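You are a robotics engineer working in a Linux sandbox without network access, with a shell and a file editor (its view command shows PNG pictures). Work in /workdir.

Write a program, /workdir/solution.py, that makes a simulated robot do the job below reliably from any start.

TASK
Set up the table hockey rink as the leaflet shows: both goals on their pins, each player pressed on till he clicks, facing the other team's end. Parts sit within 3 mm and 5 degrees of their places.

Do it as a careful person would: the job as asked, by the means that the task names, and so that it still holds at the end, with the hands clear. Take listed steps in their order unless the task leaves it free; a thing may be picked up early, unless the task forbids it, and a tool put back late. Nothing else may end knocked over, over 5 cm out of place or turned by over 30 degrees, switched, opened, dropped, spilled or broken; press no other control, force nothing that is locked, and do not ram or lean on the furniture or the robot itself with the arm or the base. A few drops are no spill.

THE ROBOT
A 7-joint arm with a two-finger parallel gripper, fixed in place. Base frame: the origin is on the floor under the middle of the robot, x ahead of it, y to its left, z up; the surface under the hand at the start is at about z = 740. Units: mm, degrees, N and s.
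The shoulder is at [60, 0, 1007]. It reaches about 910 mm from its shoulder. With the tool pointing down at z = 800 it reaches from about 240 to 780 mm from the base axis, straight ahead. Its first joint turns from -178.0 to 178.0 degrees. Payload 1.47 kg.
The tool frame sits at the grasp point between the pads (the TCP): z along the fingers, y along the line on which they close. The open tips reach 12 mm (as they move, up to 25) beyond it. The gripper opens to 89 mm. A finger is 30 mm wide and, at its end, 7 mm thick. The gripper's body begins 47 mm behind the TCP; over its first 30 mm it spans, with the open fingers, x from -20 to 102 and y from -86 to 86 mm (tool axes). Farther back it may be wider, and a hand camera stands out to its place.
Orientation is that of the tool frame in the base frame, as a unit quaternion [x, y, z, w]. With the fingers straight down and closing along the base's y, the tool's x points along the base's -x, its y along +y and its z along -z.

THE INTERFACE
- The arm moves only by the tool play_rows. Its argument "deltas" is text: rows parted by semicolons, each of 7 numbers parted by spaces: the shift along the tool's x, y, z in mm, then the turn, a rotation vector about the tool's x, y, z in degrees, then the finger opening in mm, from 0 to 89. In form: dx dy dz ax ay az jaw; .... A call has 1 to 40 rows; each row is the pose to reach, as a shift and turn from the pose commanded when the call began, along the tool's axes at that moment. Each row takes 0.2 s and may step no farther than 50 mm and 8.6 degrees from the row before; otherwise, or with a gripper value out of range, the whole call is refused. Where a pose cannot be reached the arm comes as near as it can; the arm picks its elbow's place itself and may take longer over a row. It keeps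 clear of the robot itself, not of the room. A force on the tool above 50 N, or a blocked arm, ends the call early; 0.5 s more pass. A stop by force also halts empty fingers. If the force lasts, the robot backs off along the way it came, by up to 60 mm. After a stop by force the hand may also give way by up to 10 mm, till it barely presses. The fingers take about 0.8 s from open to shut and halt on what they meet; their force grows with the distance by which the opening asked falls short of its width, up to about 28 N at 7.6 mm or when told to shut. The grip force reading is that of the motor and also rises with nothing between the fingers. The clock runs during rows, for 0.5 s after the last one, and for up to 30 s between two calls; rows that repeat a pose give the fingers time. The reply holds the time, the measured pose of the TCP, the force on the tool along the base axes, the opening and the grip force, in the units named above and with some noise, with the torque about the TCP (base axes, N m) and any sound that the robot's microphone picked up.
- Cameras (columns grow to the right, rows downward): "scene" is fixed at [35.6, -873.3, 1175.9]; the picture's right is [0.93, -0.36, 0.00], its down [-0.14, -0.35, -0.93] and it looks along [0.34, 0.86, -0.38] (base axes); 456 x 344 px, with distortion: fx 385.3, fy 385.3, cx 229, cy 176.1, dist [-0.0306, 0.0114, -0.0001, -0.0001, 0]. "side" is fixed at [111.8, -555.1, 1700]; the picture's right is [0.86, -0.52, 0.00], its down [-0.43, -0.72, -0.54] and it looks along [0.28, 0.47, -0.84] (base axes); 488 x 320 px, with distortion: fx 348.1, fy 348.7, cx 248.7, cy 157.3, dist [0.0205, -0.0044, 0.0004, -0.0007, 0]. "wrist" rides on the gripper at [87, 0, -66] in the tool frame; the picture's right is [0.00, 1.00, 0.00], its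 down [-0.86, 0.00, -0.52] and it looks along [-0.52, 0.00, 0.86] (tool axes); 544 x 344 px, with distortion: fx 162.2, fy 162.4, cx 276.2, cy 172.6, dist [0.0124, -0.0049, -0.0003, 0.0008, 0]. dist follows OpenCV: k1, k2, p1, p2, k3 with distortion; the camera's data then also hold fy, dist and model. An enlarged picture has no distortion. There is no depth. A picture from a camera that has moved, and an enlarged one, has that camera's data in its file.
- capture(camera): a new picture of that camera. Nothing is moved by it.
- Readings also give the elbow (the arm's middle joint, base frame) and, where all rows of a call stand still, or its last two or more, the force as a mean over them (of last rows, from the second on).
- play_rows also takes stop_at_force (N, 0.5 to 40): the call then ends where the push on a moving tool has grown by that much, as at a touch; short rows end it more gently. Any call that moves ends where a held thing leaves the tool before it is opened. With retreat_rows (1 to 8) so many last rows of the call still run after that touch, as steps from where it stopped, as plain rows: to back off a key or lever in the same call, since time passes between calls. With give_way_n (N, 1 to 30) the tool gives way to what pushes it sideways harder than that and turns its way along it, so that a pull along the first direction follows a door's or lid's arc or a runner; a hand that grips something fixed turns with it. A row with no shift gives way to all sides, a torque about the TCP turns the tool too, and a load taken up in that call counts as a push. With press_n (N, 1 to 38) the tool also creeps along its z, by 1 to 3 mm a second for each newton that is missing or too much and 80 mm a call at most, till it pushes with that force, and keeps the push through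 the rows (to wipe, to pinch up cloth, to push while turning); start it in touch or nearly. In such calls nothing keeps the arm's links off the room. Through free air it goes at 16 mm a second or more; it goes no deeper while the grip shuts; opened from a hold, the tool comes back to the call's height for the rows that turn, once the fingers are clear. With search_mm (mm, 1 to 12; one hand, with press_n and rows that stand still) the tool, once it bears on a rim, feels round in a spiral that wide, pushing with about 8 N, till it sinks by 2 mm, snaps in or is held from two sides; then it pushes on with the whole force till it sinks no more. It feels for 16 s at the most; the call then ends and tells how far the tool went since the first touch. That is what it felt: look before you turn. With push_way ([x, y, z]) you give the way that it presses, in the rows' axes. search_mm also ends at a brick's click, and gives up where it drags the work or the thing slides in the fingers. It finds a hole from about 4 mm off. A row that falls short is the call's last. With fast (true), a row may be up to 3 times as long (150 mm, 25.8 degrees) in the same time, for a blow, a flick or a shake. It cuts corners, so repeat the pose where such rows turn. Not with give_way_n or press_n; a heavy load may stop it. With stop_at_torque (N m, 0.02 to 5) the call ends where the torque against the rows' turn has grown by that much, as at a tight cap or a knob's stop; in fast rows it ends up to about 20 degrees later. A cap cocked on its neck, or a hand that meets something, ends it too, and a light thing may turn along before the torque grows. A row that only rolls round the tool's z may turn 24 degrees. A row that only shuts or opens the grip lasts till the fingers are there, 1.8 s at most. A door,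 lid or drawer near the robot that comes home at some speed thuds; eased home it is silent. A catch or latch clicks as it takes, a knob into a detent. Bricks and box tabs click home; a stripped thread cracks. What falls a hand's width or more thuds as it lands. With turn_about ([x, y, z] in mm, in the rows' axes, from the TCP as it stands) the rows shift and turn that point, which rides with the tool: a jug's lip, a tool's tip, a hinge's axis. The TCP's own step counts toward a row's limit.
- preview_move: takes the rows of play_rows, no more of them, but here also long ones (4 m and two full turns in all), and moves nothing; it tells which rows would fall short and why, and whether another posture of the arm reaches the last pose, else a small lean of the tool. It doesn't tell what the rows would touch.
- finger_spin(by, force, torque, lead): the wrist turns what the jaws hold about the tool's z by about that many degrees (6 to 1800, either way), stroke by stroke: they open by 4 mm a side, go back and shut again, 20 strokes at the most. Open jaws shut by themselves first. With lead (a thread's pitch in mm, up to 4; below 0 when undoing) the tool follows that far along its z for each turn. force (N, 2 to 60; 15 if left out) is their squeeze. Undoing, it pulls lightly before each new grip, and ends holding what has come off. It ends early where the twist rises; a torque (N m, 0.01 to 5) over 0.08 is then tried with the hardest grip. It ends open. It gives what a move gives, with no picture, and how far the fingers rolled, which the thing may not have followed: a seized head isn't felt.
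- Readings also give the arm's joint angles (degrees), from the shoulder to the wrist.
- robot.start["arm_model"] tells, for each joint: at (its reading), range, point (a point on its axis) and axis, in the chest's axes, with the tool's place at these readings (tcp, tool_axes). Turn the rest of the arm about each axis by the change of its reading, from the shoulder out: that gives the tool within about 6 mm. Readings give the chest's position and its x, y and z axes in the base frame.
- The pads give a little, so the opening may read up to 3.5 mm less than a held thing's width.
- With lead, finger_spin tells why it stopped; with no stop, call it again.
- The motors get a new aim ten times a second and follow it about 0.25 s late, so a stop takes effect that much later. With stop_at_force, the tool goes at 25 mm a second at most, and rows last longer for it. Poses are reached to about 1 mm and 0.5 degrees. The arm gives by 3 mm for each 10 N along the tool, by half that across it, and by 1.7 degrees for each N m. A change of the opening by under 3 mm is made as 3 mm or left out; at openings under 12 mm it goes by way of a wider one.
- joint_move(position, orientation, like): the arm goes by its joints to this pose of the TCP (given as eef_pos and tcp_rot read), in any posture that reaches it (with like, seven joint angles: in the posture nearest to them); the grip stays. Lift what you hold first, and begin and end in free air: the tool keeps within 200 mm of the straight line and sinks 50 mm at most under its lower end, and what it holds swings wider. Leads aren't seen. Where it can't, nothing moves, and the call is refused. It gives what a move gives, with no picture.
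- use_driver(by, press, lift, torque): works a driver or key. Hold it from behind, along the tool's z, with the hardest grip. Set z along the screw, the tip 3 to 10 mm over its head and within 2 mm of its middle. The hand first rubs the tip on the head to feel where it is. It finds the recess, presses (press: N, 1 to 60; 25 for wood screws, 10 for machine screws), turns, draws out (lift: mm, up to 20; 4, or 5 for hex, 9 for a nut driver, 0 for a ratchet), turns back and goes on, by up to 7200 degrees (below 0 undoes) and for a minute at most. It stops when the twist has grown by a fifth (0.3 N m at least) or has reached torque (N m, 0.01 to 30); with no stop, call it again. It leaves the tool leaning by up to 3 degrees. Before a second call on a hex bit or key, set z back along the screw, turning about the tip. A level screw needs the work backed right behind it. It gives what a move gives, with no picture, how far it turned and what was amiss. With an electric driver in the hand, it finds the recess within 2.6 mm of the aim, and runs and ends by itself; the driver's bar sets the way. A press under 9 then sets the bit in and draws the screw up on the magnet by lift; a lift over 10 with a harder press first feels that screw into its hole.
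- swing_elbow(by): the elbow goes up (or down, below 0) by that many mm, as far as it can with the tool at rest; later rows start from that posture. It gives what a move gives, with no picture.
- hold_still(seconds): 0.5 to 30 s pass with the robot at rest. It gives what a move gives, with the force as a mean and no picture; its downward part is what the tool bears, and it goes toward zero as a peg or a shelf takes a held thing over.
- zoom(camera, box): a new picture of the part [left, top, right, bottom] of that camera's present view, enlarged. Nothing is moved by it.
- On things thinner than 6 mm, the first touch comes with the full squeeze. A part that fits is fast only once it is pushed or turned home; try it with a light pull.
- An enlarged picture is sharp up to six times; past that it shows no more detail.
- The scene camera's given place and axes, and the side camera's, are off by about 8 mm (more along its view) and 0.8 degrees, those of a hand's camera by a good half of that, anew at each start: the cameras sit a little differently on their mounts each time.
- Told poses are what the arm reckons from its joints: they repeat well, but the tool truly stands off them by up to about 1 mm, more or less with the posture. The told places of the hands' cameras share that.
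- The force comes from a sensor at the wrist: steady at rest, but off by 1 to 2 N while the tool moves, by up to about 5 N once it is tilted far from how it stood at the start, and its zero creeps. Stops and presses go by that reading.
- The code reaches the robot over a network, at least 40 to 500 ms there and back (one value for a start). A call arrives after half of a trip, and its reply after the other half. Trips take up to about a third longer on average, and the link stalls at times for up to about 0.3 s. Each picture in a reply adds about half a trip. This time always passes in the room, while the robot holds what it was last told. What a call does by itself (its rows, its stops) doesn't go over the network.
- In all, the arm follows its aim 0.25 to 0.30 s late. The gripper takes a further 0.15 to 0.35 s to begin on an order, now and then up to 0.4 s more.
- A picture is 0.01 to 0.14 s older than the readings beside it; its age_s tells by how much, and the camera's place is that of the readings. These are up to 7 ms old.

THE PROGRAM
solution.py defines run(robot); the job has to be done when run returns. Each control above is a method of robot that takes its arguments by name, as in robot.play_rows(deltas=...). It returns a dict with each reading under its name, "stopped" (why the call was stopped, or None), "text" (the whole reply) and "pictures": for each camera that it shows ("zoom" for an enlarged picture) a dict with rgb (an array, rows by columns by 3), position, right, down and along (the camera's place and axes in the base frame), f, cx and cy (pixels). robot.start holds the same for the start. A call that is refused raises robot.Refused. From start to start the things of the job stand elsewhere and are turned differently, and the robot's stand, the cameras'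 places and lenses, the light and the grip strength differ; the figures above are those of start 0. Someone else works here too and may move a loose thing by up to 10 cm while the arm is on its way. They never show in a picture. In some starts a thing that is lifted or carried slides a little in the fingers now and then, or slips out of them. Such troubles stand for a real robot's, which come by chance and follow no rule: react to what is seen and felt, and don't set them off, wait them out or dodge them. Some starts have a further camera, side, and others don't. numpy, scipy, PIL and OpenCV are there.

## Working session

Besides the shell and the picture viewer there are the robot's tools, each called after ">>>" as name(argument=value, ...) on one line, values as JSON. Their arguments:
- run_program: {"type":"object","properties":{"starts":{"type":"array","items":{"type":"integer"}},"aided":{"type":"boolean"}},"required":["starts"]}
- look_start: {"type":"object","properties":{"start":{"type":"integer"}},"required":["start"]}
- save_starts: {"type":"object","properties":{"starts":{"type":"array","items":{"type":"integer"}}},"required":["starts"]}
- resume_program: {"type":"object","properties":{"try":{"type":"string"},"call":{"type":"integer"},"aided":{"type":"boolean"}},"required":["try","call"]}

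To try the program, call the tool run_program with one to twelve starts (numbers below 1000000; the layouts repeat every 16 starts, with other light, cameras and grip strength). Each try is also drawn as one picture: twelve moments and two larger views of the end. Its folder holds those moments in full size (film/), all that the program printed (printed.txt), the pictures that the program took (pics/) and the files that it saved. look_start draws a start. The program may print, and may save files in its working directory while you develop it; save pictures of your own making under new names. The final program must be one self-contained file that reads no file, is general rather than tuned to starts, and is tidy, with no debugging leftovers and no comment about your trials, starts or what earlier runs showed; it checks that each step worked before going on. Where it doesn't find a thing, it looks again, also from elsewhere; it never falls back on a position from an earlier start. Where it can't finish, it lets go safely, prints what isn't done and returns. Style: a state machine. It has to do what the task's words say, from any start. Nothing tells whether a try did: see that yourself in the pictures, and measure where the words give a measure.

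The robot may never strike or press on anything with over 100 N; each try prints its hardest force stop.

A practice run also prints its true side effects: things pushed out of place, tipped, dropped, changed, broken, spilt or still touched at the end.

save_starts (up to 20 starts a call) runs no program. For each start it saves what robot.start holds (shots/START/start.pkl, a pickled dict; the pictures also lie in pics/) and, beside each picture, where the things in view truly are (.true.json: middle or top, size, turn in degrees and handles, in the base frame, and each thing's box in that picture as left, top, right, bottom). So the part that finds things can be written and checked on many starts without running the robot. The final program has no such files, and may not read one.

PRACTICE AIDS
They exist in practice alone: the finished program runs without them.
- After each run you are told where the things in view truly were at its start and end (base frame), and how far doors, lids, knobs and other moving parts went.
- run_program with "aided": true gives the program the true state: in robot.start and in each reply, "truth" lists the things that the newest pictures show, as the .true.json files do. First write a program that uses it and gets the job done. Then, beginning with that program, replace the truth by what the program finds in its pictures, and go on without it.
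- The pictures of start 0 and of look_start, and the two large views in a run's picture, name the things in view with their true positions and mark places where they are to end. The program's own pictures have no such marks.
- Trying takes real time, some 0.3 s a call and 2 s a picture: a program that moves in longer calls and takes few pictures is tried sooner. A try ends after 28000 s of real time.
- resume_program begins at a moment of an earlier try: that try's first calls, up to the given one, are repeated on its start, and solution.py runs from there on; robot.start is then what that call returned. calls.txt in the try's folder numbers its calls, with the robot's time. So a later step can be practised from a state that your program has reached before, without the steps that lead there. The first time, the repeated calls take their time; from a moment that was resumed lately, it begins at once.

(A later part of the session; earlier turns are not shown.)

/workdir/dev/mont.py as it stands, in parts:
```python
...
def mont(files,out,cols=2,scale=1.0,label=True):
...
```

```bash
cd /workdir; cat src/30_view.py src/35_search.py src/40_arm.py
```

```text
# ---------------------------------------------------------------- pictures

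class View:
    """An undistorted picture of the hand camera, with a map of how well each pixel fits each colour."""

    def __init__(self, picture, mount, balance=1.0, fingers=None):
        self.told = camera_pose(picture)
        self.pose = self.told @ mount
        self.focal = float(picture["f"])
        self.centre = np.array([picture["cx"], picture["cy"]], float)
        self.rgb = cv2.GaussianBlur((picture["rgb"] * np.float32(balance)).astype(np.float32), (0, 0), 0.8)
        self.size = np.array(self.rgb.shape[1::-1])
        self.free = np.ones(self.rgb.shape[:2], np.float32)
        for corners in fingers or ():
            self.blank(corners)
        self.maps = colour_maps(self.rgb)

    def blank(self, corners):
        """Leaves out the part of the picture that a convex solid covers."""
        seen = apply(inverse(self.pose), corners)
        if seen[:, 2].min() > 1:
            outline = cv2.convexHull(np.clip(self.pixels(seen), -2e4, 2e4).astype(np.int32))
            cv2.fillConvexPoly(self.free, outline, 0.0)

    def pixels(self, in_camera):
        return self.centre + self.focal * in_camera[..., :2] / np.maximum(in_camera[..., 2:], 1e-3)

    def project(self, points):
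        return self.pixels(apply(inverse(self.pose), points))

    def on_level(self, pixels, z):
        """The points at height z that these pixels show."""
        flat = (np.asarray(pixels, float) - self.centre) / self.focal
        rays = np.concatenate([flat, np.ones(flat.shape[:-1] + (1,))], -1) @ self.pose[:3, :3].T
        return self.pose[:3, 3] + rays * ((z - self.pose[2, 3]) / rays[..., 2:])

    def sample(self, image, pixels):
        pixels = np.clip(pixels, -9, 9999).astype(np.float32)
        return cv2.remap(image, pixels[..., 0], pixels[..., 1], cv2.INTER_LINEAR)


def camera_pose(picture):
    pose = shift(picture["position"])
    axes = np.column_stack([picture["right"], picture["down"], picture["along"]])
    pose[:3, :3] = Rotation.from_matrix(axes).as_matrix()
    return pose


def colour_maps(rgb):
    r, g, b = np.moveaxis(rgb, -1, 0)
    most, least = rgb.max(-1), rgb.min(-1)
    light = max(float(np.percentile(most, 60)), 60.0)
    maps = np.zeros((BACKGROUND + 1,) + r.shape, np.float32)
    maps[RED] = ramp((r - np.maximum(g, b)) / (r + 25), 0.33, 0.55)
    maps[BLUE] = ramp((b - np.maximum(r, g)) / (b + 25), 0.14, 0.36)
    maps[BLACK] = ramp(most / light, 0.6, 0.3) * ramp((most - least) / light, 0.2, 0.08)
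    maps[WHITE] = ramp(least / light, 0.45, 0.85) * ramp(least / (most + 1), 0.55, 0.75)
    maps[STICK] = ramp((g - b) / light, 0.25, 0.6) * ramp((r - g) / (r + 25), 0.36, 0.26)
    maps[CREASE] = ramp((g - r) / (g + 25), 0.07, 0.2) * ramp((b - g) / (b + 25), 0.36, 0.26) * ramp(b - g, 0, 10)
    maps[NET] = maps[WHITE]
    return maps


@dataclass
class Edges:
    """Outline points of a model and the lines in a picture on which they were found."""
    view: View
    points: np.ndarray
    normals: np.ndarray
    targets: np.ndarray
    weights: np.ndarray
    mm_per_pixel: np.ndarray
    colours: np.ndarray

    def misses(self, in_camera):
        pixels = self.view.pixels(apply(in_camera, self.points))
        return ((pixels * self.normals).sum(1) - self.targets) * self.mm_per_pixel


def find_edges(view, model, pose, reach):
    """Searches up to reach mm across the model's outline for the change of colour that belongs there."""
    in_camera = inverse(view.pose) @ pose
    points, outward, inner, outer = model.edges(in_camera)
    seen = apply(in_camera, points)
    pixels = view.pixels(seen)
    keep = np.all((pixels > 3) & (pixels < view.size - 4), axis=1)
    keep[keep] = view.free[pixels[keep, 1].astype(int), pixels[keep, 0].astype(int)] > 0
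    if keep.sum() < 8:
        return None
    points, outward, inner, outer, seen, pixels = (v[keep] for v in (points, outward, inner, outer, seen, pixels))
    along = view.pixels(apply(in_camera, points + 0.1 * np.cross(outward, points - inverse(in_camera)[:3, 3])
                              / seen[:, 2:])) - pixels
    normals = np.column_stack([along[:, 1], -along[:, 0]]) / np.linalg.norm(along, axis=1, keepdims=True)
    across = ((view.pixels(apply(in_camera, points + 0.1 * outward)) - pixels) * normals).sum(1)
    normals *= np.sign(across)[:, None]
    mm_per_pixel = 0.1 / np.abs(across)
    step = float(np.clip(0.15 / np.median(mm_per_pixel), 0.5, 1.5))
    span, gap = int(np.ceil(max(reach / np.median(mm_per_pixel), 1.5) / step)), 3
    offsets = step * np.arange(-span - gap, span + gap + 1)
    line = pixels[:, None] + offsets[None, :, None] * normals[:, None]
    rise = np.zeros(line.shape[:2], np.float32)
    for colour in np.unique(np.r_[inner, outer]):
        rise += view.sample(view.maps[colour], line) * ((outer == colour) * 1.0 - (inner == colour))[:, None]
    fitting = np.clip(rise[:, 2 * gap:] - rise[:, :-2 * gap], 0, 1)
    fitting *= view.sample(view.free, line).min(1, keepdims=True) > 0.5 if reach < 1 else 1
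    profile = view.sample(view.rgb, line)
    slope = np.linalg.norm(profile[:, 2:] - profile[:, :-2], axis=2)
    score = (fitting + 0.03) * np.sqrt(slope[:, gap - 1:1 - gap])
    score *= np.exp(-0.5 * (offsets[gap:-gap] / (span * step)) ** 2)
    rows, best = np.arange(len(points)), score.argmax(1)
    around = best[:, None] + gap - 1 + np.arange(-2, 3)
    peak = slope[rows[:, None], around]
    bump = np.maximum(peak - 0.5 * peak.max(1, keepdims=True), 0) + 1e-6
    found = (bump * offsets[around + 1]).sum(1) / bump.sum(1)
    weights = ramp(fitting[rows, best], -0.05, 0.5) * ramp(peak.max(1), 3, 14)
    return Edges(view, points, normals, (pixels * normals).sum(1) + found, weights, mm_per_pixel, inner)


def soften(misses, weights, scale):
    """Weights under which least squares pays little heed to stray edges."""
    return np.sqrt(weights) / (1 + (misses / scale) ** 2)


def solve_step(residuals, count):
    """One Gauss-Newton step from zero."""
    base = residuals(np.zeros(count))
    jacobian = np.column_stack([(residuals(1e-3 * e) - base) / 1e-3 for e in np.eye(count)])
    return np.linalg.lstsq(jacobian, -base, rcond=None)[0]


def moved(pose, steps, pivot):
    """The pose shifted and turned (base axes) about a point of the thing."""
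    centre = apply(pose, pivot)
    return shift(centre) @ from_steps(steps) @ shift(-centre) @ pose


def fit_pose(model, pose, views, reaches, prior):
    """Lays the model's outline on the pictures; prior(pose) gives further residuals.

    Returns the pose and the share of the outline that was found where the pose has it."""
    support = 0.0
    for reach in reaches:
        found = [e for e in (find_edges(view, model, pose, reach) for view in views) if e]
        if not found:
            return pose, 0.0

        def misses(candidate):
            return np.concatenate([e.misses(inverse(e.view.pose) @ candidate) for e in found])

        weights = np.concatenate([e.weights for e in found])
        grain = np.median(np.concatenate([e.mm_per_pixel for e in found]))
        for scale in (1.0, 0.6, 0.4):
            soft = soften(misses(pose), weights, scale * max(reach, 2 * grain))

            def residuals(steps):
                candidate = moved(pose, steps, model.middle)
                return np.r_[soft * misses(candidate), prior(candidate), 0.02 * steps]

            pose = moved(pose, solve_step(residuals, 6), model.middle)
        support = float(np.mean(weights * (np.abs(misses(pose)) < max(0.4, grain))))
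    return pose, support


# ---------------------------------------------------------------- finding parts

class Window:
    """The surroundings of a point in a view at about one pixel a millimetre, to try shapes against."""

    HALF = 52

    def __init__(self, view, point, radius):
        self.view, self.point, self.radius = view, np.asarray(point, float), int(radius)
        self.anchor = view.project(self.point)
        spread = np.linalg.norm(view.project(self.point + np.eye(3)) - self.anchor, axis=1)
        self.scale = 1 / spread.max()
        half = self.HALF + self.radius
        warp = np.c_[self.scale * np.eye(2), half - self.scale * self.anchor]

        def cut(image, blur=0.0):
            image = cv2.GaussianBlur(image, (0, 0), max(0.4, blur) / self.scale)
            return cv2.warpAffine(image, warp, (2 * half + 1, 2 * half + 1))

        white = cut(view.maps[WHITE], 2.0)
        net = ramp(white, 0.03, 0.25) * (1 - 0.4 * ramp(white, 0.85, 1.0))
        merits = {colour: 2 * cut(view.maps[colour]) - 1 for colour in (RED, BLUE, BLACK, WHITE)}
        merits.update({STICK: 2 * cut(view.maps[STICK]) - 0.7, NET: 0.6 * (2 * net - 1)})
        self.merits = {colour: (merit * cut(view.free)).astype(np.float32) for colour, merit in merits.items()}

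    def paint(self, shape, pose):
        in_camera = inverse(self.view.pose) @ pose
        seen = [apply(in_camera, corners) for _, corners in shape.solids]
        labels = np.full((2 * self.HALF + 1,) * 2, BACKGROUND, np.uint8)
        for index in np.argsort([-np.linalg.norm(s.mean(0)) for s in seen]):
            flat = (self.view.pixels(seen[index]) - self.anchor) * self.scale + self.HALF
            outline = cv2.convexHull((np.clip(flat, -999, 999) * 8).astype(np.int32))
            cv2.fillConvexPoly(labels, outline, int(shape.colours[index]), shift=3)
        return labels

    def match(self, shape, pose):
        """Best overlap of the shape with its colours: its amount, its share of the most possible, the pixel."""
        labels = self.paint(shape, pose)
        colours = [colour for colour in self.merits if colour in shape.colours]
        template = np.stack([labels == colour for colour in colours], -1).astype(np.float32)
        merit = np.stack([self.merits[colour] for colour in colours], -1)
        _, best, _, place = cv2.minMaxLoc(cv2.matchTemplate(merit, template, cv2.TM_CCORR))
        most = template.sum() - 0.4 * np.count_nonzero(labels == NET)
        return best, best / max(most, 1.0), self.anchor + (np.array(place) - self.radius) / self.scale


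def resting_pose(shape, attitude, point, level):
    """The shape in this attitude on the level, its middle over the point."""
    middle, lowest = apply(attitude, shape.middle), apply(attitude, shape.corners)[:, 2].min()
    return shift(point[0] - middle[0], point[1] - middle[1], level - lowest) @ attitude


def is_upright(pose, within=10.0):
    return angle_between(pose[:3, 2], EZ) < within


def resting_prior(shape, level, upright):
    def prior(pose):
        if upright:
            return np.r_[3 * (pose[2, 3] - level), 100 * pose[:2, 2]]
        return np.r_[0.7 * (apply(pose, shape.corners)[:, 2].min() - level + 0.7), 0, 0]
    return prior


@dataclass(eq=False)
class Part:
    kind: Kind
    pose: np.ndarray
    support: float = 0.0
    overlap: float = 0.0
    share: float = 0.0

    @property
    def middle(self):
        return apply(self.pose, self.kind.shape.middle)

    @property
    def trusted(self):
        return self.support > 0.45 and self.share > 0.4


def recognise(view, kinds, point, level, radius, finalists=4):
    """The part of one of these kinds that best explains the picture within radius of the point."""
    window = Window(view, np.r_[point[:2], level + 15], radius)
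    guesses = []
    for kind in kinds:
        for attitude in kind.attitudes:
            tries = []
            for yaw in range(0, 360, 15):
                pose = resting_pose(kind.shape, turn(EZ, yaw) @ attitude, point, level)
                overlap, _, pixel = window.match(kind.shape, pose)
                tries.append((overlap, kind, shift(view.on_level(pixel, level + 15) - window.point) @ pose))
            guesses.append(max(tries, key=lambda guess: guess[0]))
    guesses.sort(key=lambda guess: -guess[0])
    parts = [refine(view, kind, pose, level) for _, kind, pose in guesses[:finalists]]
    return max(parts, key=lambda part: part.overlap * (0.3 + part.support))


def refine(view, kind, pose, level, reaches=(4, 3, 2, 2, 1.2, 0.8)):
    prior = resting_prior(kind.shape, level, is_upright(pose))
    return rated(view, kind, *fit_pose(kind.shape, pose, [view], reaches, prior))


def rated(view, kind, pose, support):
    overlap, share, _ = Window(view, apply(pose, kind.shape.middle), 1).match(kind.shape, pose)
    return Part(kind, pose, support, overlap, share)


# ---------------------------------------------------------------- the arm

SHOULDER = np.array([60.0, 0.0, 1007.0])
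WIDE_OPEN = 89.0


def bearing(point):
    return heading(np.asarray(point)[:2] - SHOULDER[:2])


def span(point):
    return float(np.linalg.norm(np.asarray(point)[:2] - SHOULDER[:2]))


def pointing_down(yaw, lean=0.0):
    """Tool orientation with the camera on the side yaw; a lean swings the fingers toward that side."""
    return turn(EZ, yaw) @ turn(EX, 180) @ turn(EY, lean)


def yaw_of(tool):
    """Yaw of the upright tool orientation that is nearest to this one."""
    return np.degrees(np.arctan2(tool[1, 0] + tool[0, 1], tool[0, 0] - tool[1, 1]))


def twist_of(tool):
    """How far the camera side is turned away from pointing outward; the last joint turns against it."""
    return wrap(yaw_of(tool) - bearing(tool[:3, 3]))


def blend(start, end, fractions):
    """Tool poses between two, turning the way that keeps the last joint within its range."""
    yaws = [bearing(pose[:3, 3]) + twist_of(pose) for pose in (start, end)]
    first, last = (turn(EZ, -yaw) @ at(pose, 0) for yaw, pose in zip(yaws, (start, end)))
    lean = to_steps(inverse(first) @ last)[3:]
    return [at(turn(EZ, yaws[0] + t * (yaws[1] - yaws[0])) @ first @ turn(t * lean),
               (1 - t) * start[:3, 3] + t * end[:3, 3]) for t in fractions]


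def subdivide(poses, step, angle):
    """The path through the poses, after the first, in steps of at most so many mm and degrees."""
    path = []
    for start, end in zip(poses, poses[1:]):
        probes = blend(start, end, np.linspace(0, 1, 5))
        turned = sum(np.linalg.norm(to_steps(inverse(a) @ b)[3:]) for a, b in zip(probes, probes[1:]))
        count = max(1, int(np.ceil(max(np.linalg.norm(end[:3, 3] - start[:3, 3]) / step, turned / angle))))
        path += blend(start, end, np.arange(1, count + 1) / count)
    return path


class Arm:
    """Moves the tool to poses in the base frame and keeps the last readings."""

    def __init__(self, robot):
        self.robot = robot
        self.note(robot.start)
        self.opening = WIDE_OPEN
        self.camera = inverse(self.pose) @ camera_pose(robot.start["pictures"]["wrist"])

    def note(self, reply):
        self.reply = reply
        self.pose = shift(reply["eef_pos"])
        self.pose[:3, :3] = Rotation.from_quat(reply["tcp_rot"]).as_matrix()
        self.width = reply["width"]
        self.force = np.array(reply.get("mean force", reply["wrist_force"]), float)
        self.stopped = reply["stopped"]

    def rows(self, origin, path):
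        return ";".join(" ".join(f"{v:.3f}" for v in (*to_steps(inverse(origin) @ pose), self.opening))
                        for pose in path)

    def play(self, path, **options):
        origin = self.pose
        while path:
            count = next((k for k, pose in enumerate(path[:40])
                          if np.linalg.norm(to_steps(inverse(origin) @ pose)[3:]) > 150), min(len(path), 40))
            self.note(self.robot.play_rows(deltas=self.rows(origin, path[:count]), **options))
            origin, path = path[count - 1], path[count:]
            if self.stopped or not self.is_at(origin, 12):
                return False
        return True

    def is_at(self, pose, within):
        error = to_steps(inverse(self.pose) @ pose)
        return np.linalg.norm(error[:3]) < within and np.linalg.norm(error[3:]) < within / 2

    def move(self, *poses, step=40.0, **options):
        path = subdivide([self.pose, *poses], step, 8.0)
        return self.play(path + path[-1:] * 2, **options) and self.is_at(poses[-1], 4)

    def settle(self, pose, within=0.3):
        for _ in range(3):
            if not self.is_at(pose, within):
                self.move(pose, step=10)

    def grip(self, opening):
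        self.opening = opening
        self.play([self.pose] * 4)

    def can_follow(self, poses):
        path = subdivide([self.pose, *poses], 400.0, 45.0)[:40]
        return "would fall short" not in self.robot.preview_move(deltas=self.rows(self.pose, path))
```

```bash
cd /workdir; cat dev/fitrink.py dev/load.py dev/mont.py dev/build.sh; cat solution.py | tail -120; ls shots; ls shots/0 shots/0/pics
```

```text
import sys; sys.path.insert(0,'/workdir/dev')
from lib import *
from load import *
np.set_printoptions(precision=2,suppress=True,linewidth=160)
P0=dict(gl=180,glw=2.4,bl=62,blw=4,clw=4,cr=37,crx=178,gx=158,gy=32,gr=5,dr=8,c_x=-35,c_y=-15,d_x=-85,d_y=50,w_x=85,w_y=98,c0=-90,c1=-13,d0=-150,d1=-30,w0=1,w1=188,gs=22,sw=3.6)
def patches(p):
    globals().update(p)
    out=[(RED,strip(-clw/2,clw/2,-120,120))]
    for s,team in ((1,RED),(-1,BLUE)):
        out+=[(CREASE,s*disc(-crx,0,cr,48)),(RED,s*strip(-gl-glw/2,-gl+glw/2,-120,120)),(BLUE,s*strip(bl-blw/2,bl+blw/2,-120,120))]
    for s,team in ((1,RED),(-1,BLUE)):
        out+=[(BLACK,s*strip(c0,c1,c_y-sw/2,c_y+sw/2)),(BLACK,s*strip(d0,d1,d_y-sw/2,d_y+sw/2)),(BLACK,s*strip(w0,w1,w_y-sw/2,w_y+sw/2)),(BLACK,s*strip(-gx-sw/2,-gx+sw/2,-gs,gs))]
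        out+=[(team,s*disc(x,y,dr)) for x,y in ((-gx,0),(c_x,c_y),(d_x,d_y),(w_x,w_y))]
        out+=[(BLACK,s*disc(-gl,y,gr,12)) for y in (gy,-gy)]
    return out
def bary(points,pts):
    """express edge points as combinations of patch vertices"""
    V=np.vstack([o for _,o in pts]); idx=[];k=0
    for _,o in pts:
        n=len(o); idx+=[(k+i,k+(i+1)%n) for i in range(n)]; k+=n
    idx=np.array(idx); A=V[idx[:,0]];B=V[idx[:,1]]
    t=np.clip(((points[:,None,:2]-A)*(B-A)).sum(2)/((B-A)**2).sum(1),0,1)
    d=np.linalg.norm(A+t[...,None]*(B-A)-points[:,None,:2],axis=2); j=d.argmin(1)
    return idx[j],t[np.arange(len(j)),j]
def draw(view,edges,pose,s=2):
    im=cv2.resize(np.clip(view.rgb,0,255).astype(np.uint8)[:,:,::-1],None,fx=s,fy=s,interpolation=cv2.INTER_CUBIC)
    if edges:
      for p,w in zip(view.project(apply(pose,edges.points)),edges.weights):
        cv2.circle(im,tuple(((p+0.5)*s-0.5).round().astype(int).tolist()),1,(0,255,0) if w>0.4 else (255,0,255),-1)
    return im
if __name__=='__main__':
    Z=zooms('006_start15')[:16]
    mount=np.eye(4); pose=shift(491,-20,776)@turn(EZ,-90); p=dict(P0); keys=list(p)
    views=[View(pic(z),mount) for z in Z]
    for it,reach in enumerate([10,8,6,4,3,2,2,1.5,1,1,0.7,0.7]):
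        pt=patches(p); M=Markings(pt)
        E=[find_edges(v,M,pose,reach) for v in views]
        B=[bary(e.points,pt) for e in E]
        free=keys if it>=4 else []
        def mis(x):
            q=dict(p); q.update({k:p[k]+x[10+i] for i,k in enumerate(free)})
            V=np.vstack([o for _,o in patches(q)])
            T=moved(pose,np.r_[x[:3],0,0,x[3]],np.zeros(3)); m=mount@from_steps(x[4:10]); out=[]
            for e,(ij,t) in zip(E,B):
                e.points=np.c_[V[ij[:,0]]*(1-t[:,None])+V[ij[:,1]]*t[:,None],np.zeros(len(t))]
                out.append(e.misses(inverse(e.view.told@m)@T))
            return np.concatenate(out)
        w=np.concatenate([e.weights for e in E]); x=np.zeros(10+len(free))
        for sc in (1,0.6,0.4):
            soft=soften(mis(x),w,sc*max(reach,1.5))
            x=x+solve_step(lambda d:np.r_[soft*mis(x+d),0.01*d],len(x))
        r=mis(x)
        pose=moved(pose,np.r_[x[:3],0,0,x[3]],np.zeros(3)); mount=mount@from_steps(x[4:10])
        for i,k in enumerate(free): p[k]+=x[10+i]
        for v in views: v.pose=v.told@mount
        print(reach,to_steps(pose),to_steps(mount),np.median(abs(r[w>0.5])).round(3),w.mean().round(2))
    print({k:round(float(v),2) for k,v in p.items()})
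    M=Markings(patches(p))
    for v in views:
        T,s=fit_pose(M,pose,[v],[1,0.7],lambda T:30*to_steps(inverse(pose)@T)[3:5]); print(to_steps(inverse(pose)@T),round(s,2))
    np.save('/workdir/dev/mount15.npy',mount)
    from mont import mont
    mont([draw(views[k],find_edges(views[k],M,pose,1),pose,1.5) for k in (1,9,12,15)],'/workdir/v/a.png',2)
import json,glob,cv2,numpy as np
def pic(path):
    path=path.rsplit('.',1)[0]
    d=json.load(open(path+'.json'))
    d={k:(np.array(v) if isinstance(v,list) else v) for k,v in d.items()}
    d['rgb']=cv2.imread(path+'.png')[:,:,::-1].copy()
    return d
def zooms(run): return sorted(glob.glob(f'/workdir/runs/{run}/pics/*zoom.png'))
import sys,cv2,numpy as np
def mont(files,out,cols=2,scale=1.0,label=True):
    ims=[]
    for f in files:
        i=cv2.imread(f) if isinstance(f,str) else f
        if scale!=1: i=cv2.resize(i,None,fx=scale,fy=scale,interpolation=cv2.INTER_CUBIC if scale>1 else cv2.INTER_AREA)
        if label and isinstance(f,str): cv2.putText(i,f.split('/')[-1][:-4],(3,14),0,0.45,(0,255,255),1)
        ims.append(i)
    H=max(i.shape[0] for i in ims);W=max(i.shape[1] for i in ims)
    rows=(len(ims)+cols-1)//cols
    o=np.zeros((rows*H,cols*W,3),np.uint8)
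    for k,i in enumerate(ims): o[k//cols*H:k//cols*H+i.shape[0],k%cols*W:k%cols*W+i.shape[1]]=i
    cv2.imwrite(out,o)
if __name__=='__main__':
    mont(sys.argv[4:],sys.argv[1],int(sys.argv[2]),float(sys.argv[3]))
#!/bin/bash
cd /workdir; cat src/[0-9]*.py > dev/lib.py
    path = []
    for start, end in zip(poses, poses[1:]):
        probes = blend(start, end, np.linspace(0, 1, 5))
        turned = sum(np.linalg.norm(to_steps(inverse(a) @ b)[3:]) for a, b in zip(probes, probes[1:]))
        count = max(1, int(np.ceil(max(np.linalg.norm(end[:3, 3] - start[:3, 3]) / step, turned / angle))))
        path += blend(start, end, np.arange(1, count + 1) / count)
    return path


class Arm:
    """Moves the tool to poses in the base frame and keeps the last readings."""

    def __init__(self, robot):
        self.robot = robot
        self.note(robot.start)
        self.opening = WIDE_OPEN
        self.camera = inverse(self.pose) @ camera_pose(robot.start["pictures"]["wrist"])

    def note(self, reply):
        self.reply = reply
        self.pose = shift(reply["eef_pos"])
        self.pose[:3, :3] = Rotation.from_quat(reply["tcp_rot"]).as_matrix()
        self.width = reply["width"]
        self.force = np.array(reply.get("mean force", reply["wrist_force"]), float)
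        self.stopped = reply["stopped"]

    def rows(self, origin, path):
        return ";".join(" ".join(f"{v:.3f}" for v in (*to_steps(inverse(origin) @ pose), self.opening))
                        for pose in path)

    def play(self, path, **options):
        origin = self.pose
        while path:
            count = next((k for k, pose in enumerate(path[:40])
                          if np.linalg.norm(to_steps(inverse(origin) @ pose)[3:]) > 150), min(len(path), 40))
            self.note(self.robot.play_rows(deltas=self.rows(origin, path[:count]), **options))
            origin, path = path[count - 1], path[count:]
            if self.stopped or not self.is_at(origin, 12):
                return False
        return True

    def is_at(self, pose, within):
        error = to_steps(inverse(self.pose) @ pose)
        return np.linalg.norm(error[:3]) < within and np.linalg.norm(error[3:]) < within / 2

    def move(self, *poses, step=40.0, **options):
        path = subdivide([self.pose, *poses], step, 8.0)
        return self.play(path + path[-1:] * 2, **options) and self.is_at(poses[-1], 4)

    def settle(self, pose, within=0.3):
        for _ in range(3):
            if not self.is_at(pose, within):
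                self.move(pose, step=10)

    def grip(self, opening):
        self.opening = opening
        self.play([self.pose] * 4)

    def can_follow(self, poses):
        path = subdivide([self.pose, *poses], 400.0, 45.0)[:40]
        return "would fall short" not in self.robot.preview_move(deltas=self.rows(self.pose, path))


MOUNT=np.array( [[0.999928, 0.000346, 0.011972, 4.758753], [-0.000311, 0.999996, -0.00294, 3.68787], [-0.011973, 0.002936, 0.999924, 4.855964], [0.0, 0.0, 0.0, 1.0]] )
np.set_printoptions(precision=2,suppress=True,linewidth=160)
def run(robot):
    a=Arm(robot); LV=740.1
    RINK=shift(491.34,-20.14,774.4)@turn(EZ,-90.32)
    def shot(P,times):
        d=apply(inverse(a.pose@a.camera@MOUNT),P); u,v=np.array([276.2,172.6])+162.2*d[:2]/d[2]
        w,h=544/times,344/times; l=min(max(u-w/2,0),544-w); t=min(max(v-h/2,0),344-h)
        return View(robot.zoom(camera='wrist',box=[float(x) for x in (l,t,l+w,t+h)])['pictures']['zoom'],MOUNT)
    def ext(cam,times):
        c=robot.start['pictures'][cam]; d=a.pose[:3,3]-40*a.pose[:3,2]-c['position']; z=d@c['along']
        u,v=c['cx']+c['f']*(d@c['right'])/z,c['cy']+c['f']*(d@c['down'])/z; H,W=c['rgb'].shape[:2]
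        w,h=W/times,H/times; l=min(max(u-w/2,0),W-w); t=min(max(v-h/2,0),H-h)
        robot.zoom(camera=cam,box=[float(x) for x in (l,t,l+w,t+h)])
    def log(tag): print(tag,a.reply['time'],a.pose[:3,3],'w',a.width,'F',a.force,a.stopped,[l for l in a.reply['text'].split('\n') if not l.startswith(('time','eef','tcp','wrist_f','mean','moment','width','grip_f','joint','elbow','chest'))])
    def look(kind,P,yaw):
        T=pointing_down(yaw); T=at(T,np.r_[P[:2],LV+100]-45*T[:3,0]); a.move(raised(a.pose,max(0,880-a.pose[2,3])),raised(T,50),T)
        p=recognise(shot(np.r_[P[:2],LV+20],3),[KINDS[kind]],P,LV,20); print('seen',p.middle,p.pose[2,:3],round(p.support,2)); return p
    def inhand(p,G,times=3.5):
        T0=a.pose@G; v=shot(apply(T0,p.kind.shape.middle),times)
        T,s=fit_pose(p.kind.shape,T0,[v],(5,4,3,2,2,1.2,0.8),lambda T:0.05*to_steps(inverse(T0)@T))
        print('inhand',to_steps(inverse(T0)@T),round(s,2)); return inverse(a.pose)@T
    def take(p,T,opening):
        a.opening=opening; a.move(raised(T,70)); a.move(T@shift(0,0,-35)); a.move(T,step=10,stop_at_force=6); log('down')
        G=inverse(a.pose)@p.pose
        a.grip(0); log('shut'); a.move(raised(a.pose,50),step=15); log('lift'); return inhand(p,G)
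    def insert(p,G,target):
        a.move(raised(a.pose,70),raised(target@inverse(G),110)); a.move(raised(target@inverse(G),24)); G=inhand(p,G,3)
        H=target@inverse(G); a.settle(raised(H,19),0.2); print('err',to_steps(inverse(a.pose)@raised(H,19)))
        for k in range(12):
            a.move(raised(a.pose,-2),step=2,stop_at_force=8); log('in %.1f'%(a.pose[2,3]-H[2,3]))
            if a.stopped: break
        for f in (10,20,30,38):
            a.play([a.pose]*8,press_n=f); log('press %d %.1f'%(f,a.pose[2,3]-H[2,3]))
        inhand(p,G,3)
        a.grip(a.width+14); log('open'); a.move(raised(a.pose,70),step=15)
        v=shot(apply(target,p.kind.shape.middle),4)
        T,s=fit_pose(p.kind.shape,target,[v],(3,2,1.2,0.8),lambda T:np.r_[2*to_steps(inverse(target)@T)[[0,1,3,4]]]); print('placed',to_steps(inverse(target)@T),s)
        a.move(raised(a.pose,50))
    a.note(robot.joint_move(position=[400,100,1050],orientation=[1,0,0,0],like=[0,-10,0,100,0,80,0]))
    p=look('goal',np.array([348,334,762]),-43)
    G=take(p,p.pose@shift(-20,0,42)@pointing_down(0),89)
    insert(p,G,RINK@shift(-180,0,0))
    for kind,P,pin,tw in (('red skater',[586,453,754],(-85,50,0),110),('blue goalie',[549,321,752],(158,0,180),-110)):
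        p=look(kind,np.array(P),40)
        T=pointing_down(heading(p.pose[:3,2]),-20); T=at(T,np.r_[apply(p.pose,(3,0,55))[:2],LV+31])
        G=take(p,T,50)
        S=np.array([420,420,LV]) if tw>0 else np.array([480,400,LV])
        best=min(range(0,360,5),key=lambda y:abs(wrap(twist_of(shift(S)@turn(EZ,y)@inverse(G))-tw)))
        tgt=shift(S)@turn(EZ,best); H=tgt@inverse(G)
        a.move(raised(a.pose,80),raised(H,90)); a.move(raised(H,12)); print(a.reply['joint angles']); G=inhand(p,G); H=tgt@inverse(G)
        ext('scene',4); ext('side',4)
        a.move(raised(H,4)); a.move(raised(H,-2),step=1,stop_at_force=2.5); log('set %.1f'%(a.pose[2,3]-H[2,3]))
        a.grip(45); a.move(a.pose@shift(0,0,-50),step=15); a.move(raised(a.pose,80))
        p=look(kind,S,best)
        G=take(p,p.pose@shift(2,0,55)@pointing_down(0),50)
        insert(p,G,RINK@shift(pin[0],pin[1],0)@turn(EZ,pin[2]))
0
1
10
100
1001
11
12
13
14
15
16
17
18
2
25
3
32
4
41
5
5003
6
7
77777
8
9
shots/0:
pics
start.pkl

shots/0/pics:
000_scene.json
000_scene.png
000_scene.true.json
000_side.json
000_side.png
000_side.true.json
000_wrist.json
000_wrist.png
000_wrist.true.json
```

View /workdir/start0/pics/000_side.png

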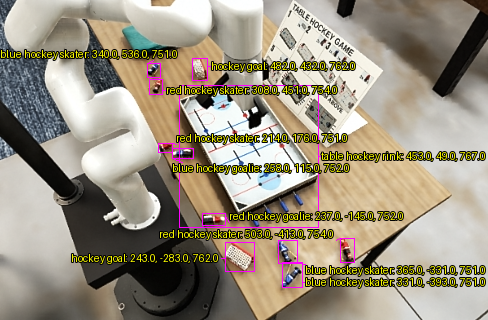

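View /workdir/start0/pics/000_wrist.png

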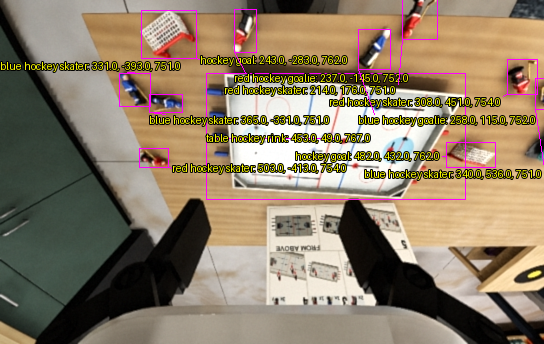

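```bash
cd /workdir; cat > dev/layouts.py <<'EOF'
import json,glob,numpy as np,cv2
def things(n):
    out=[]
    for f in sorted(glob.glob(f'/workdir/shots/{n}/pics/*.true.json')):
        d=json.load(open(f)); d=d if isinstance(d,list) else d.get('things',d)
        for t in d:
            key=(t['name'],tuple(np.round(t.get('middle',t.get('top')))))
            if key not in [k for k,_ in out]: out.append((key,t))
    return [t for _,t in out]
if __name__=='__main__':
    print(json.load(open('/workdir/shots/0/pics/000_side.true.json')).__class__)
    print(things(0)[:3])
EOF
python3 dev/layouts.py; cat runs/007_start15/printed.txt | cut -c1-220 | head -70
```

```text
<class 'dict'>
seen [347.87 334.14 762.54] [-0. -0.  1.] 1.0
down 13.4 [345.1 337.7 782.4] w 88.8 F [ 0.05 -0.17  0.39] None []
shut 15.7 [345.2 337.6 782.6] w 66.0 F [ 0.   -0.21  0.56] None []
lift 17.7 [344.5 337.6 832.3] w 66.0 F [-0.1  -0.31  0.35] None []
inhand [ 0.49  0.62 -0.36 -0.2  -0.5   0.17] 0.66
inhand [-0.47  0.34 -0.11  0.16 -0.25 -0.27] 0.7
err [-0.39  0.94 -0.13  0.15 -0.5  -0.25]
in 16.8 28.7 [493.  178.2 834. ] w 66.0 F [ 0.41 -0.08 -0.09] None []
in 14.8 30.1 [492.9 178.4 832. ] w 66.0 F [ 0.16 -0.5  -0.32] None []
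in 12.9 31.5 [493.1 178.6 830.1] w 66.0 F [-0.05 -0.19 -0.2 ] None []
in 10.6 32.9 [493.2 178.4 827.8] w 66.0 F [ 0.41 -0.36  0.06] None []
in 8.6 34.3 [493.1 178.4 825.8] w 66.0 F [ 0.74 -0.04  0.13] None []
in 6.5 35.7 [492.4 179.1 823.7] w 66.0 F [0.37 0.33 0.18] None []
in 4.6 37.0 [493.  179.4 821.8] w 66.0 F [-0.44  1.6   0.56] None []
in 3.1 38.4 [492.5 179.2 820.3] w 66.0 F [0.21 2.23 1.02] None []
in 0.4 39.8 [492.6 179.1 817.6] w 66.0 F [0.44 1.02 0.72] None []
in -0.6 41.1 [492.7 179.4 816.6] w 66.0 F [-0.13  0.29  2.86] None []
in -0.7 42.5 [492.6 179.4 816.5] w 66.0 F [-0.61  0.88  6.54] None []
in -0.7 43.9 [492.8 179.6 816.5] w 66.0 F [-2.61  0.11 10.38] stopped in row 3: the force on the tool changed by as much as was asked; the commanded pose now lies on the row's line, as far along as the tool got ["stopped
press 10 -0.8 46.3 [493.3 179.7 816.4] w 66.0 F [-3.62 -1.75  9.36] None []
press 20 -1.1 48.6 [493.4 179.7 816.1] w 66.0 F [-8.43 -4.16 19.62] None []
press 30 -3.3 51.0 [493.1 180.5 813.9] w 66.0 F [-12.04  -5.46  28.26] None []
press 38 -23.4 53.9 [494.1 182.6 793.8] w 66.0 F [-10.88  -2.4   28.09] stopped in row 8: the force on the tool passed its limit at 50 N (the readings are from after the stop); the commanded pose is now the measured one 
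inhand [ 3.22 -2.31  7.68 -4.69  0.81  4.34] 0.16
open 56.5 [494.1 182.7 793.8] w 79.9 F [ 0.08 -0.58  0.37] None ['stops so far: 1, the hardest at 50 N']
placed [-0.12  1.04 -0.51 -0.21 -0.28 -0.46] 0.8212413787841797
seen [585.92 453.22 754.99] [0.28 0.96 0.03] 0.82
down 76.5 [575.6 432.  771.7] w 49.9 F [ 0.01 -0.39 -0.28] None ['stops so far: 1, the hardest at 50 N']
shut 78.7 [575.6 432.  771.8] w 21.6 F [-0.08 -0.32 -0.13] None ['stops so far: 1, the hardest at 50 N']
lift 80.7 [575.2 432.3 821.3] w 21.6 F [-0.07 -0.8   0.24] None ['stops so far: 1, the hardest at 50 N']
inhand [-1.17 -0.51 -2.12  0.32  3.32 -6.02] 0.35
[2.4, 92.3, 77.2, 48.6, -20.1, 104.9, -105.4]
inhand [-0.35  0.18  1.04  0.69  0.22 -0.38] 0.5
set -0.4 97.0 [437.8 412.8 796.3] w 21.6 F [0.7 0.3 1.4] stopped in row 8: the force on the tool changed by as much as was asked; the commanded pose now lies on the row's line, as far along as the tool got ['stops so far
seen [419.46 413.47 771.61] [-0. -0.  1.] 0.75
down 118.4 [419.4 418.9 794.8] w 50.4 F [ 0.43 -0.02  0.5 ] None ['stops so far: 1, the hardest at 50 N']
shut 120.6 [419.4 419.  795. ] w 24.5 F [0.43 0.03 0.63] None ['stops so far: 1, the hardest at 50 N']
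lift 122.6 [419.8 418.3 844.9] w 24.5 F [ 0.38 -0.2   0.41] None ['stops so far: 1, the hardest at 50 N']
inhand [ 0.16 -0.64  0.33  0.02  0.06 -0.58] 0.6
inhand [-0.03  0.31 -0.8   0.1  -0.43  0.19] 0.52
err [ 0.31 -0.11 -0.49 -0.27 -0.08 -0.24]
in 17.6 134.3 [541.7  62.8 847.2] w 24.5 F [ 0.53 -0.52  0.28] None ['stops so far: 1, the hardest at 50 N']
in 15.5 135.8 [541.7  62.8 845.1] w 24.5 F [ 0.61 -0.44  0.34] None ['stops so far: 1, the hardest at 50 N']
in 13.5 137.1 [541.7  62.8 843.1] w 24.5 F [ 0.52 -0.49  0.52] None ['stops so far: 1, the hardest at 50 N']
in 11.5 138.6 [541.6  62.8 841.1] w 24.5 F [ 0.51 -0.15  0.63] None ['stops so far: 1, the hardest at 50 N']
in 9.3 139.9 [541.8  62.8 838.9] w 24.5 F [ 0.64 -0.25  0.49] None ['stops so far: 1, the hardest at 50 N']
in 7.0 141.3 [542.1  62.7 836.6] w 24.5 F [ 0.48 -0.21  0.48] None ['stops so far: 1, the hardest at 50 N']
in 5.2 142.7 [541.8  62.7 834.8] w 24.5 F [ 0.28 -0.47  0.44] None ['stops so far: 1, the hardest at 50 N']
in 3.3 144.0 [542.2  62.8 832.9] w 24.5 F [ 0.08 -0.39  0.42] None ['stops so far: 1, the hardest at 50 N']
in 1.1 145.4 [542.3  62.8 830.7] w 24.5 F [ 0.35 -0.28  0.28] None ['stops so far: 1, the hardest at 50 N']
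in 0.8 146.8 [542.6  62.9 830.4] w 24.5 F [-0.45 -0.1   4.14] None ['stops so far: 1, the hardest at 50 N']
in 0.7 148.1 [542.9  62.7 830.3] w 24.5 F [-2.68  0.79  8.7 ] None ['stops so far: 1, the hardest at 50 N']
in 0.7 149.5 [542.9  62.8 830.3] w 24.5 F [-3.04 -0.41 11.31] None ['stops so far: 1, the hardest at 50 N']
press 10 0.7 151.8 [542.8  62.8 830.3] w 24.5 F [-2.34  0.17 10.  ] None ['stops so far: 1, the hardest at 50 N']
press 20 -0.9 154.2 [543.2  62.3 828.7] w 24.5 F [-6.13  0.94 18.48] None ['heard: snap', 'stops so far: 1, the hardest at 50 N']
press 30 -14.0 156.6 [543.3  62.4 815.6] w 24.5 F [-8.97  0.44 23.13] None ['stops so far: 1, the hardest at 50 N']
press 38 -27.5 158.9 [543.   62.2 802.1] w 25.2 F [-12.7    0.71  31.16] None ['stops so far: 1, the hardest at 50 N']
inhand [ 6.55 -1.13 13.79  1.81  5.56  4.18] 0.1
open 162.2 [542.8  62.3 802.2] w 38.9 F [ 0.34 -0.33  0.36] None ['stops so far: 1, the hardest at 50 N']
placed [-0.09  0.49  0.44 -0.12  0.05  0.49] 0.6603901386260986
seen [549.47 320.75 752.26] [ 0.06 -1.    0.05] 0.72
down 179.6 [552.1 344.2 770.7] w 49.7 F [0.56 0.02 0.34] None ['stops so far: 1, the hardest at 50 N']
shut 181.8 [552.7 344.2 771.2] w 16.8 F [0.48 0.01 0.85] None ['stops so far: 1, the hardest at 50 N']
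lift 183.7 [552.4 344.2 821.7] w 16.8 F [ 0.36 -0.22  0.41] None ['stops so far: 1, the hardest at 50 N']
inhand [-3.07  1.94 -9.53 -1.8   8.58  4.57] 0.2
[74.5, 84.8, -65.3, 23.4, 5.7, 116.4, 99.9]
inhand [-1.27 -3.19  9.14 -1.13 -1.34 -0.25] 0.34
set 75.6 198.7 [476.  412.  871.4] w 16.8 F [ 0.6  0.4 -0.1] None ['out of reach, approached as far as the arm can: row 15 (row 15: the arm is stretched; short by 3.0 mm and 0.0 degrees)', 'stops so far: 1, the hardest a
seen [506.17 384.86 771.66] [0. 0. 1.] 0.0
down 222.7 [507.5 383.4 795.3] w 49.7 F [ 0.68 -0.01  0.62] None ['stops so far: 1, the hardest at 50 N']AttributeError: 'NoneType' object has no attribute 'rint'

The above exception was the direct cause of the following exception:

Traceback (most recent call last):
  File "/workdir/dev/layouts.py", line 12, in <module>
    print(things(0)[:3])
          ~~~~~~^^^
  File "/workdir/dev/layouts.py", line 7, in things
    key=(t['name'],tuple(np.round(t.get('middle',t.get('top')))))
                         ~~~~~~~~^^^^^^^^^^^^^^^^^^^^^^^^^^^^^^
TypeError: loop of ufunc does not support argument 0 of type NoneType which has no callable rint method
```

```bash
cd /workdir; python3 - <<'EOF'
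import json
d=json.load(open('/workdir/shots/0/pics/000_side.true.json'))
print(d.keys())
for k,v in d.items():
    if isinstance(v,list):
        for t in v[:20]: print(t)
    else: print(k,v)
EOF
```

```text
dict_keys(['time_s', 'things'])
time_s 0.0
{'name': 'table hockey rink', 'centre': [453.0, 49.0, 767.0], 'size': [580.0, 270.0, 54.0], 'yaw': -94.0, 'tilt': 0, 'foot_top_z': [740.0, 794.0], 'box': [179, 85, 318, 227]}
{'name': 'hockey goal', 'centre': [482.0, 432.0, 762.0], 'size': [40.0, 74.0, 44.0], 'yaw': -12.0, 'tilt': 0, 'foot_top_z': [740.0, 784.0], 'box': [192, 58, 207, 80]}
{'name': 'hockey goal', 'centre': [243.0, -283.0, 762.0], 'size': [40.0, 74.0, 44.0], 'yaw': 25.0, 'tilt': 0, 'foot_top_z': [740.0, 784.0], 'box': [225, 242, 254, 271]}
{'name': 'red hockey goalie', 'centre': [237.0, -145.0, 752.0], 'size': [29.0, 27.0, 63.0], 'yaw': 65.0, 'tilt': 88, 'foot_top_z': [737.0, 767.0], 'box': [202, 213, 225, 225]}
{'name': 'red hockey skater', 'centre': [214.0, 176.0, 751.0], 'size': [36.0, 27.0, 63.0], 'yaw': 79.0, 'tilt': 79, 'foot_top_z': [732.0, 770.0], 'box': [158, 143, 172, 152]}
{'name': 'red hockey skater', 'centre': [308.0, 451.0, 754.0], 'size': [36.0, 27.0, 63.0], 'yaw': 137.0, 'tilt': 88, 'foot_top_z': [735.0, 773.0], 'box': [149, 79, 162, 94]}
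{'name': 'red hockey skater', 'centre': [503.0, -413.0, 754.0], 'size': [36.0, 27.0, 63.0], 'yaw': 160.0, 'tilt': 88, 'foot_top_z': [735.0, 773.0], 'box': [340, 238, 354, 262]}
{'name': 'blue hockey goalie', 'centre': [258.0, 115.0, 752.0], 'size': [29.0, 27.0, 63.0], 'yaw': -124.0, 'tilt': 88, 'foot_top_z': [737.0, 767.0], 'box': [172, 148, 193, 158]}
{'name': 'blue hockey skater', 'centre': [365.0, -331.0, 751.0], 'size': [36.0, 27.0, 63.0], 'yaw': 169.0, 'tilt': 88, 'foot_top_z': [734.0, 768.0], 'box': [278, 240, 297, 263]}
{'name': 'blue hockey skater', 'centre': [331.0, -393.0, 751.0], 'size': [36.0, 27.0, 63.0], 'yaw': -77.0, 'tilt': 88, 'foot_top_z': [734.0, 768.0], 'box': [282, 262, 302, 287]}
{'name': 'blue hockey skater', 'centre': [340.0, 536.0, 751.0], 'size': [36.0, 27.0, 63.0], 'yaw': 119.0, 'tilt': 88, 'foot_top_z': [734.0, 768.0], 'box': [147, 63, 160, 77]}
```

```bash
cd /workdir; cat > dev/layouts.py <<'EOF'
import json,glob,numpy as np,cv2
def things(n):
    out={}
    for m in glob.glob('/workdir/shots/*'):
      if int(m.split('/')[-1])%16!=n%16: continue
      for f in sorted(glob.glob(f'{m}/pics/*.true.json')):
        for t in json.load(open(f))['things']:
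            if 'centre' not in t: continue
            if not any(o['name']==t['name'] and np.linalg.norm(np.subtract(o['centre'],t['centre']))<8 for o in out.values()): out[len(out)]=t
    return list(out.values())
if __name__=='__main__':
    from mont import mont
    ims=[]
    for n in range(16):
        im=np.full((330,440,3),255,np.uint8)
        P=lambda x,y:(int(220-y*0.25),int(290-x*0.25))
        for r in (240,500,700,850): cv2.circle(im,P(60,0),int(r*.25),(220,220,220),1)
        c=0
        for t in things(n):
            x,y,z=t['centre']; sx,sy,sz=t['size']
            if z<700: continue
            col=(0,0,255) if 'red' in t['name'] else (255,0,0) if 'blue h' in t['name'] else (0,160,0) if 'goal' in t['name'] else (90,90,90)
            if 'hockey' in t['name'] and 'rink' not in t['name'] and 'leaf' not in t['name']:
                cv2.circle(im,P(x,y),8,col,-1 if 'goalie' in t['name'] else 2); c+=1
            else:
                a=np.radians(t['yaw']); R=np.array([[np.cos(a),-np.sin(a)],[np.sin(a),np.cos(a)]])
                q=[P(*(R@np.array([i*sx/2,j*sy/2])+[x,y])) for i,j in((1,1),(1,-1),(-1,-1),(-1,1))]
                cv2.polylines(im,[np.array(q)],True,col,1); cv2.putText(im,t['name'][-10:],P(x,y),0,0.3,col)
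        cv2.putText(im,f'{n} ({c})',(3,14),0,0.5,(0,0,0)); cv2.rectangle(im,(0,0),(439,329),(0,0,0)); ims.append(im)
    mont(ims,'/workdir/v/a.png',4)
EOF
cd dev; python3 layouts.py
```

```text
(no output)
```

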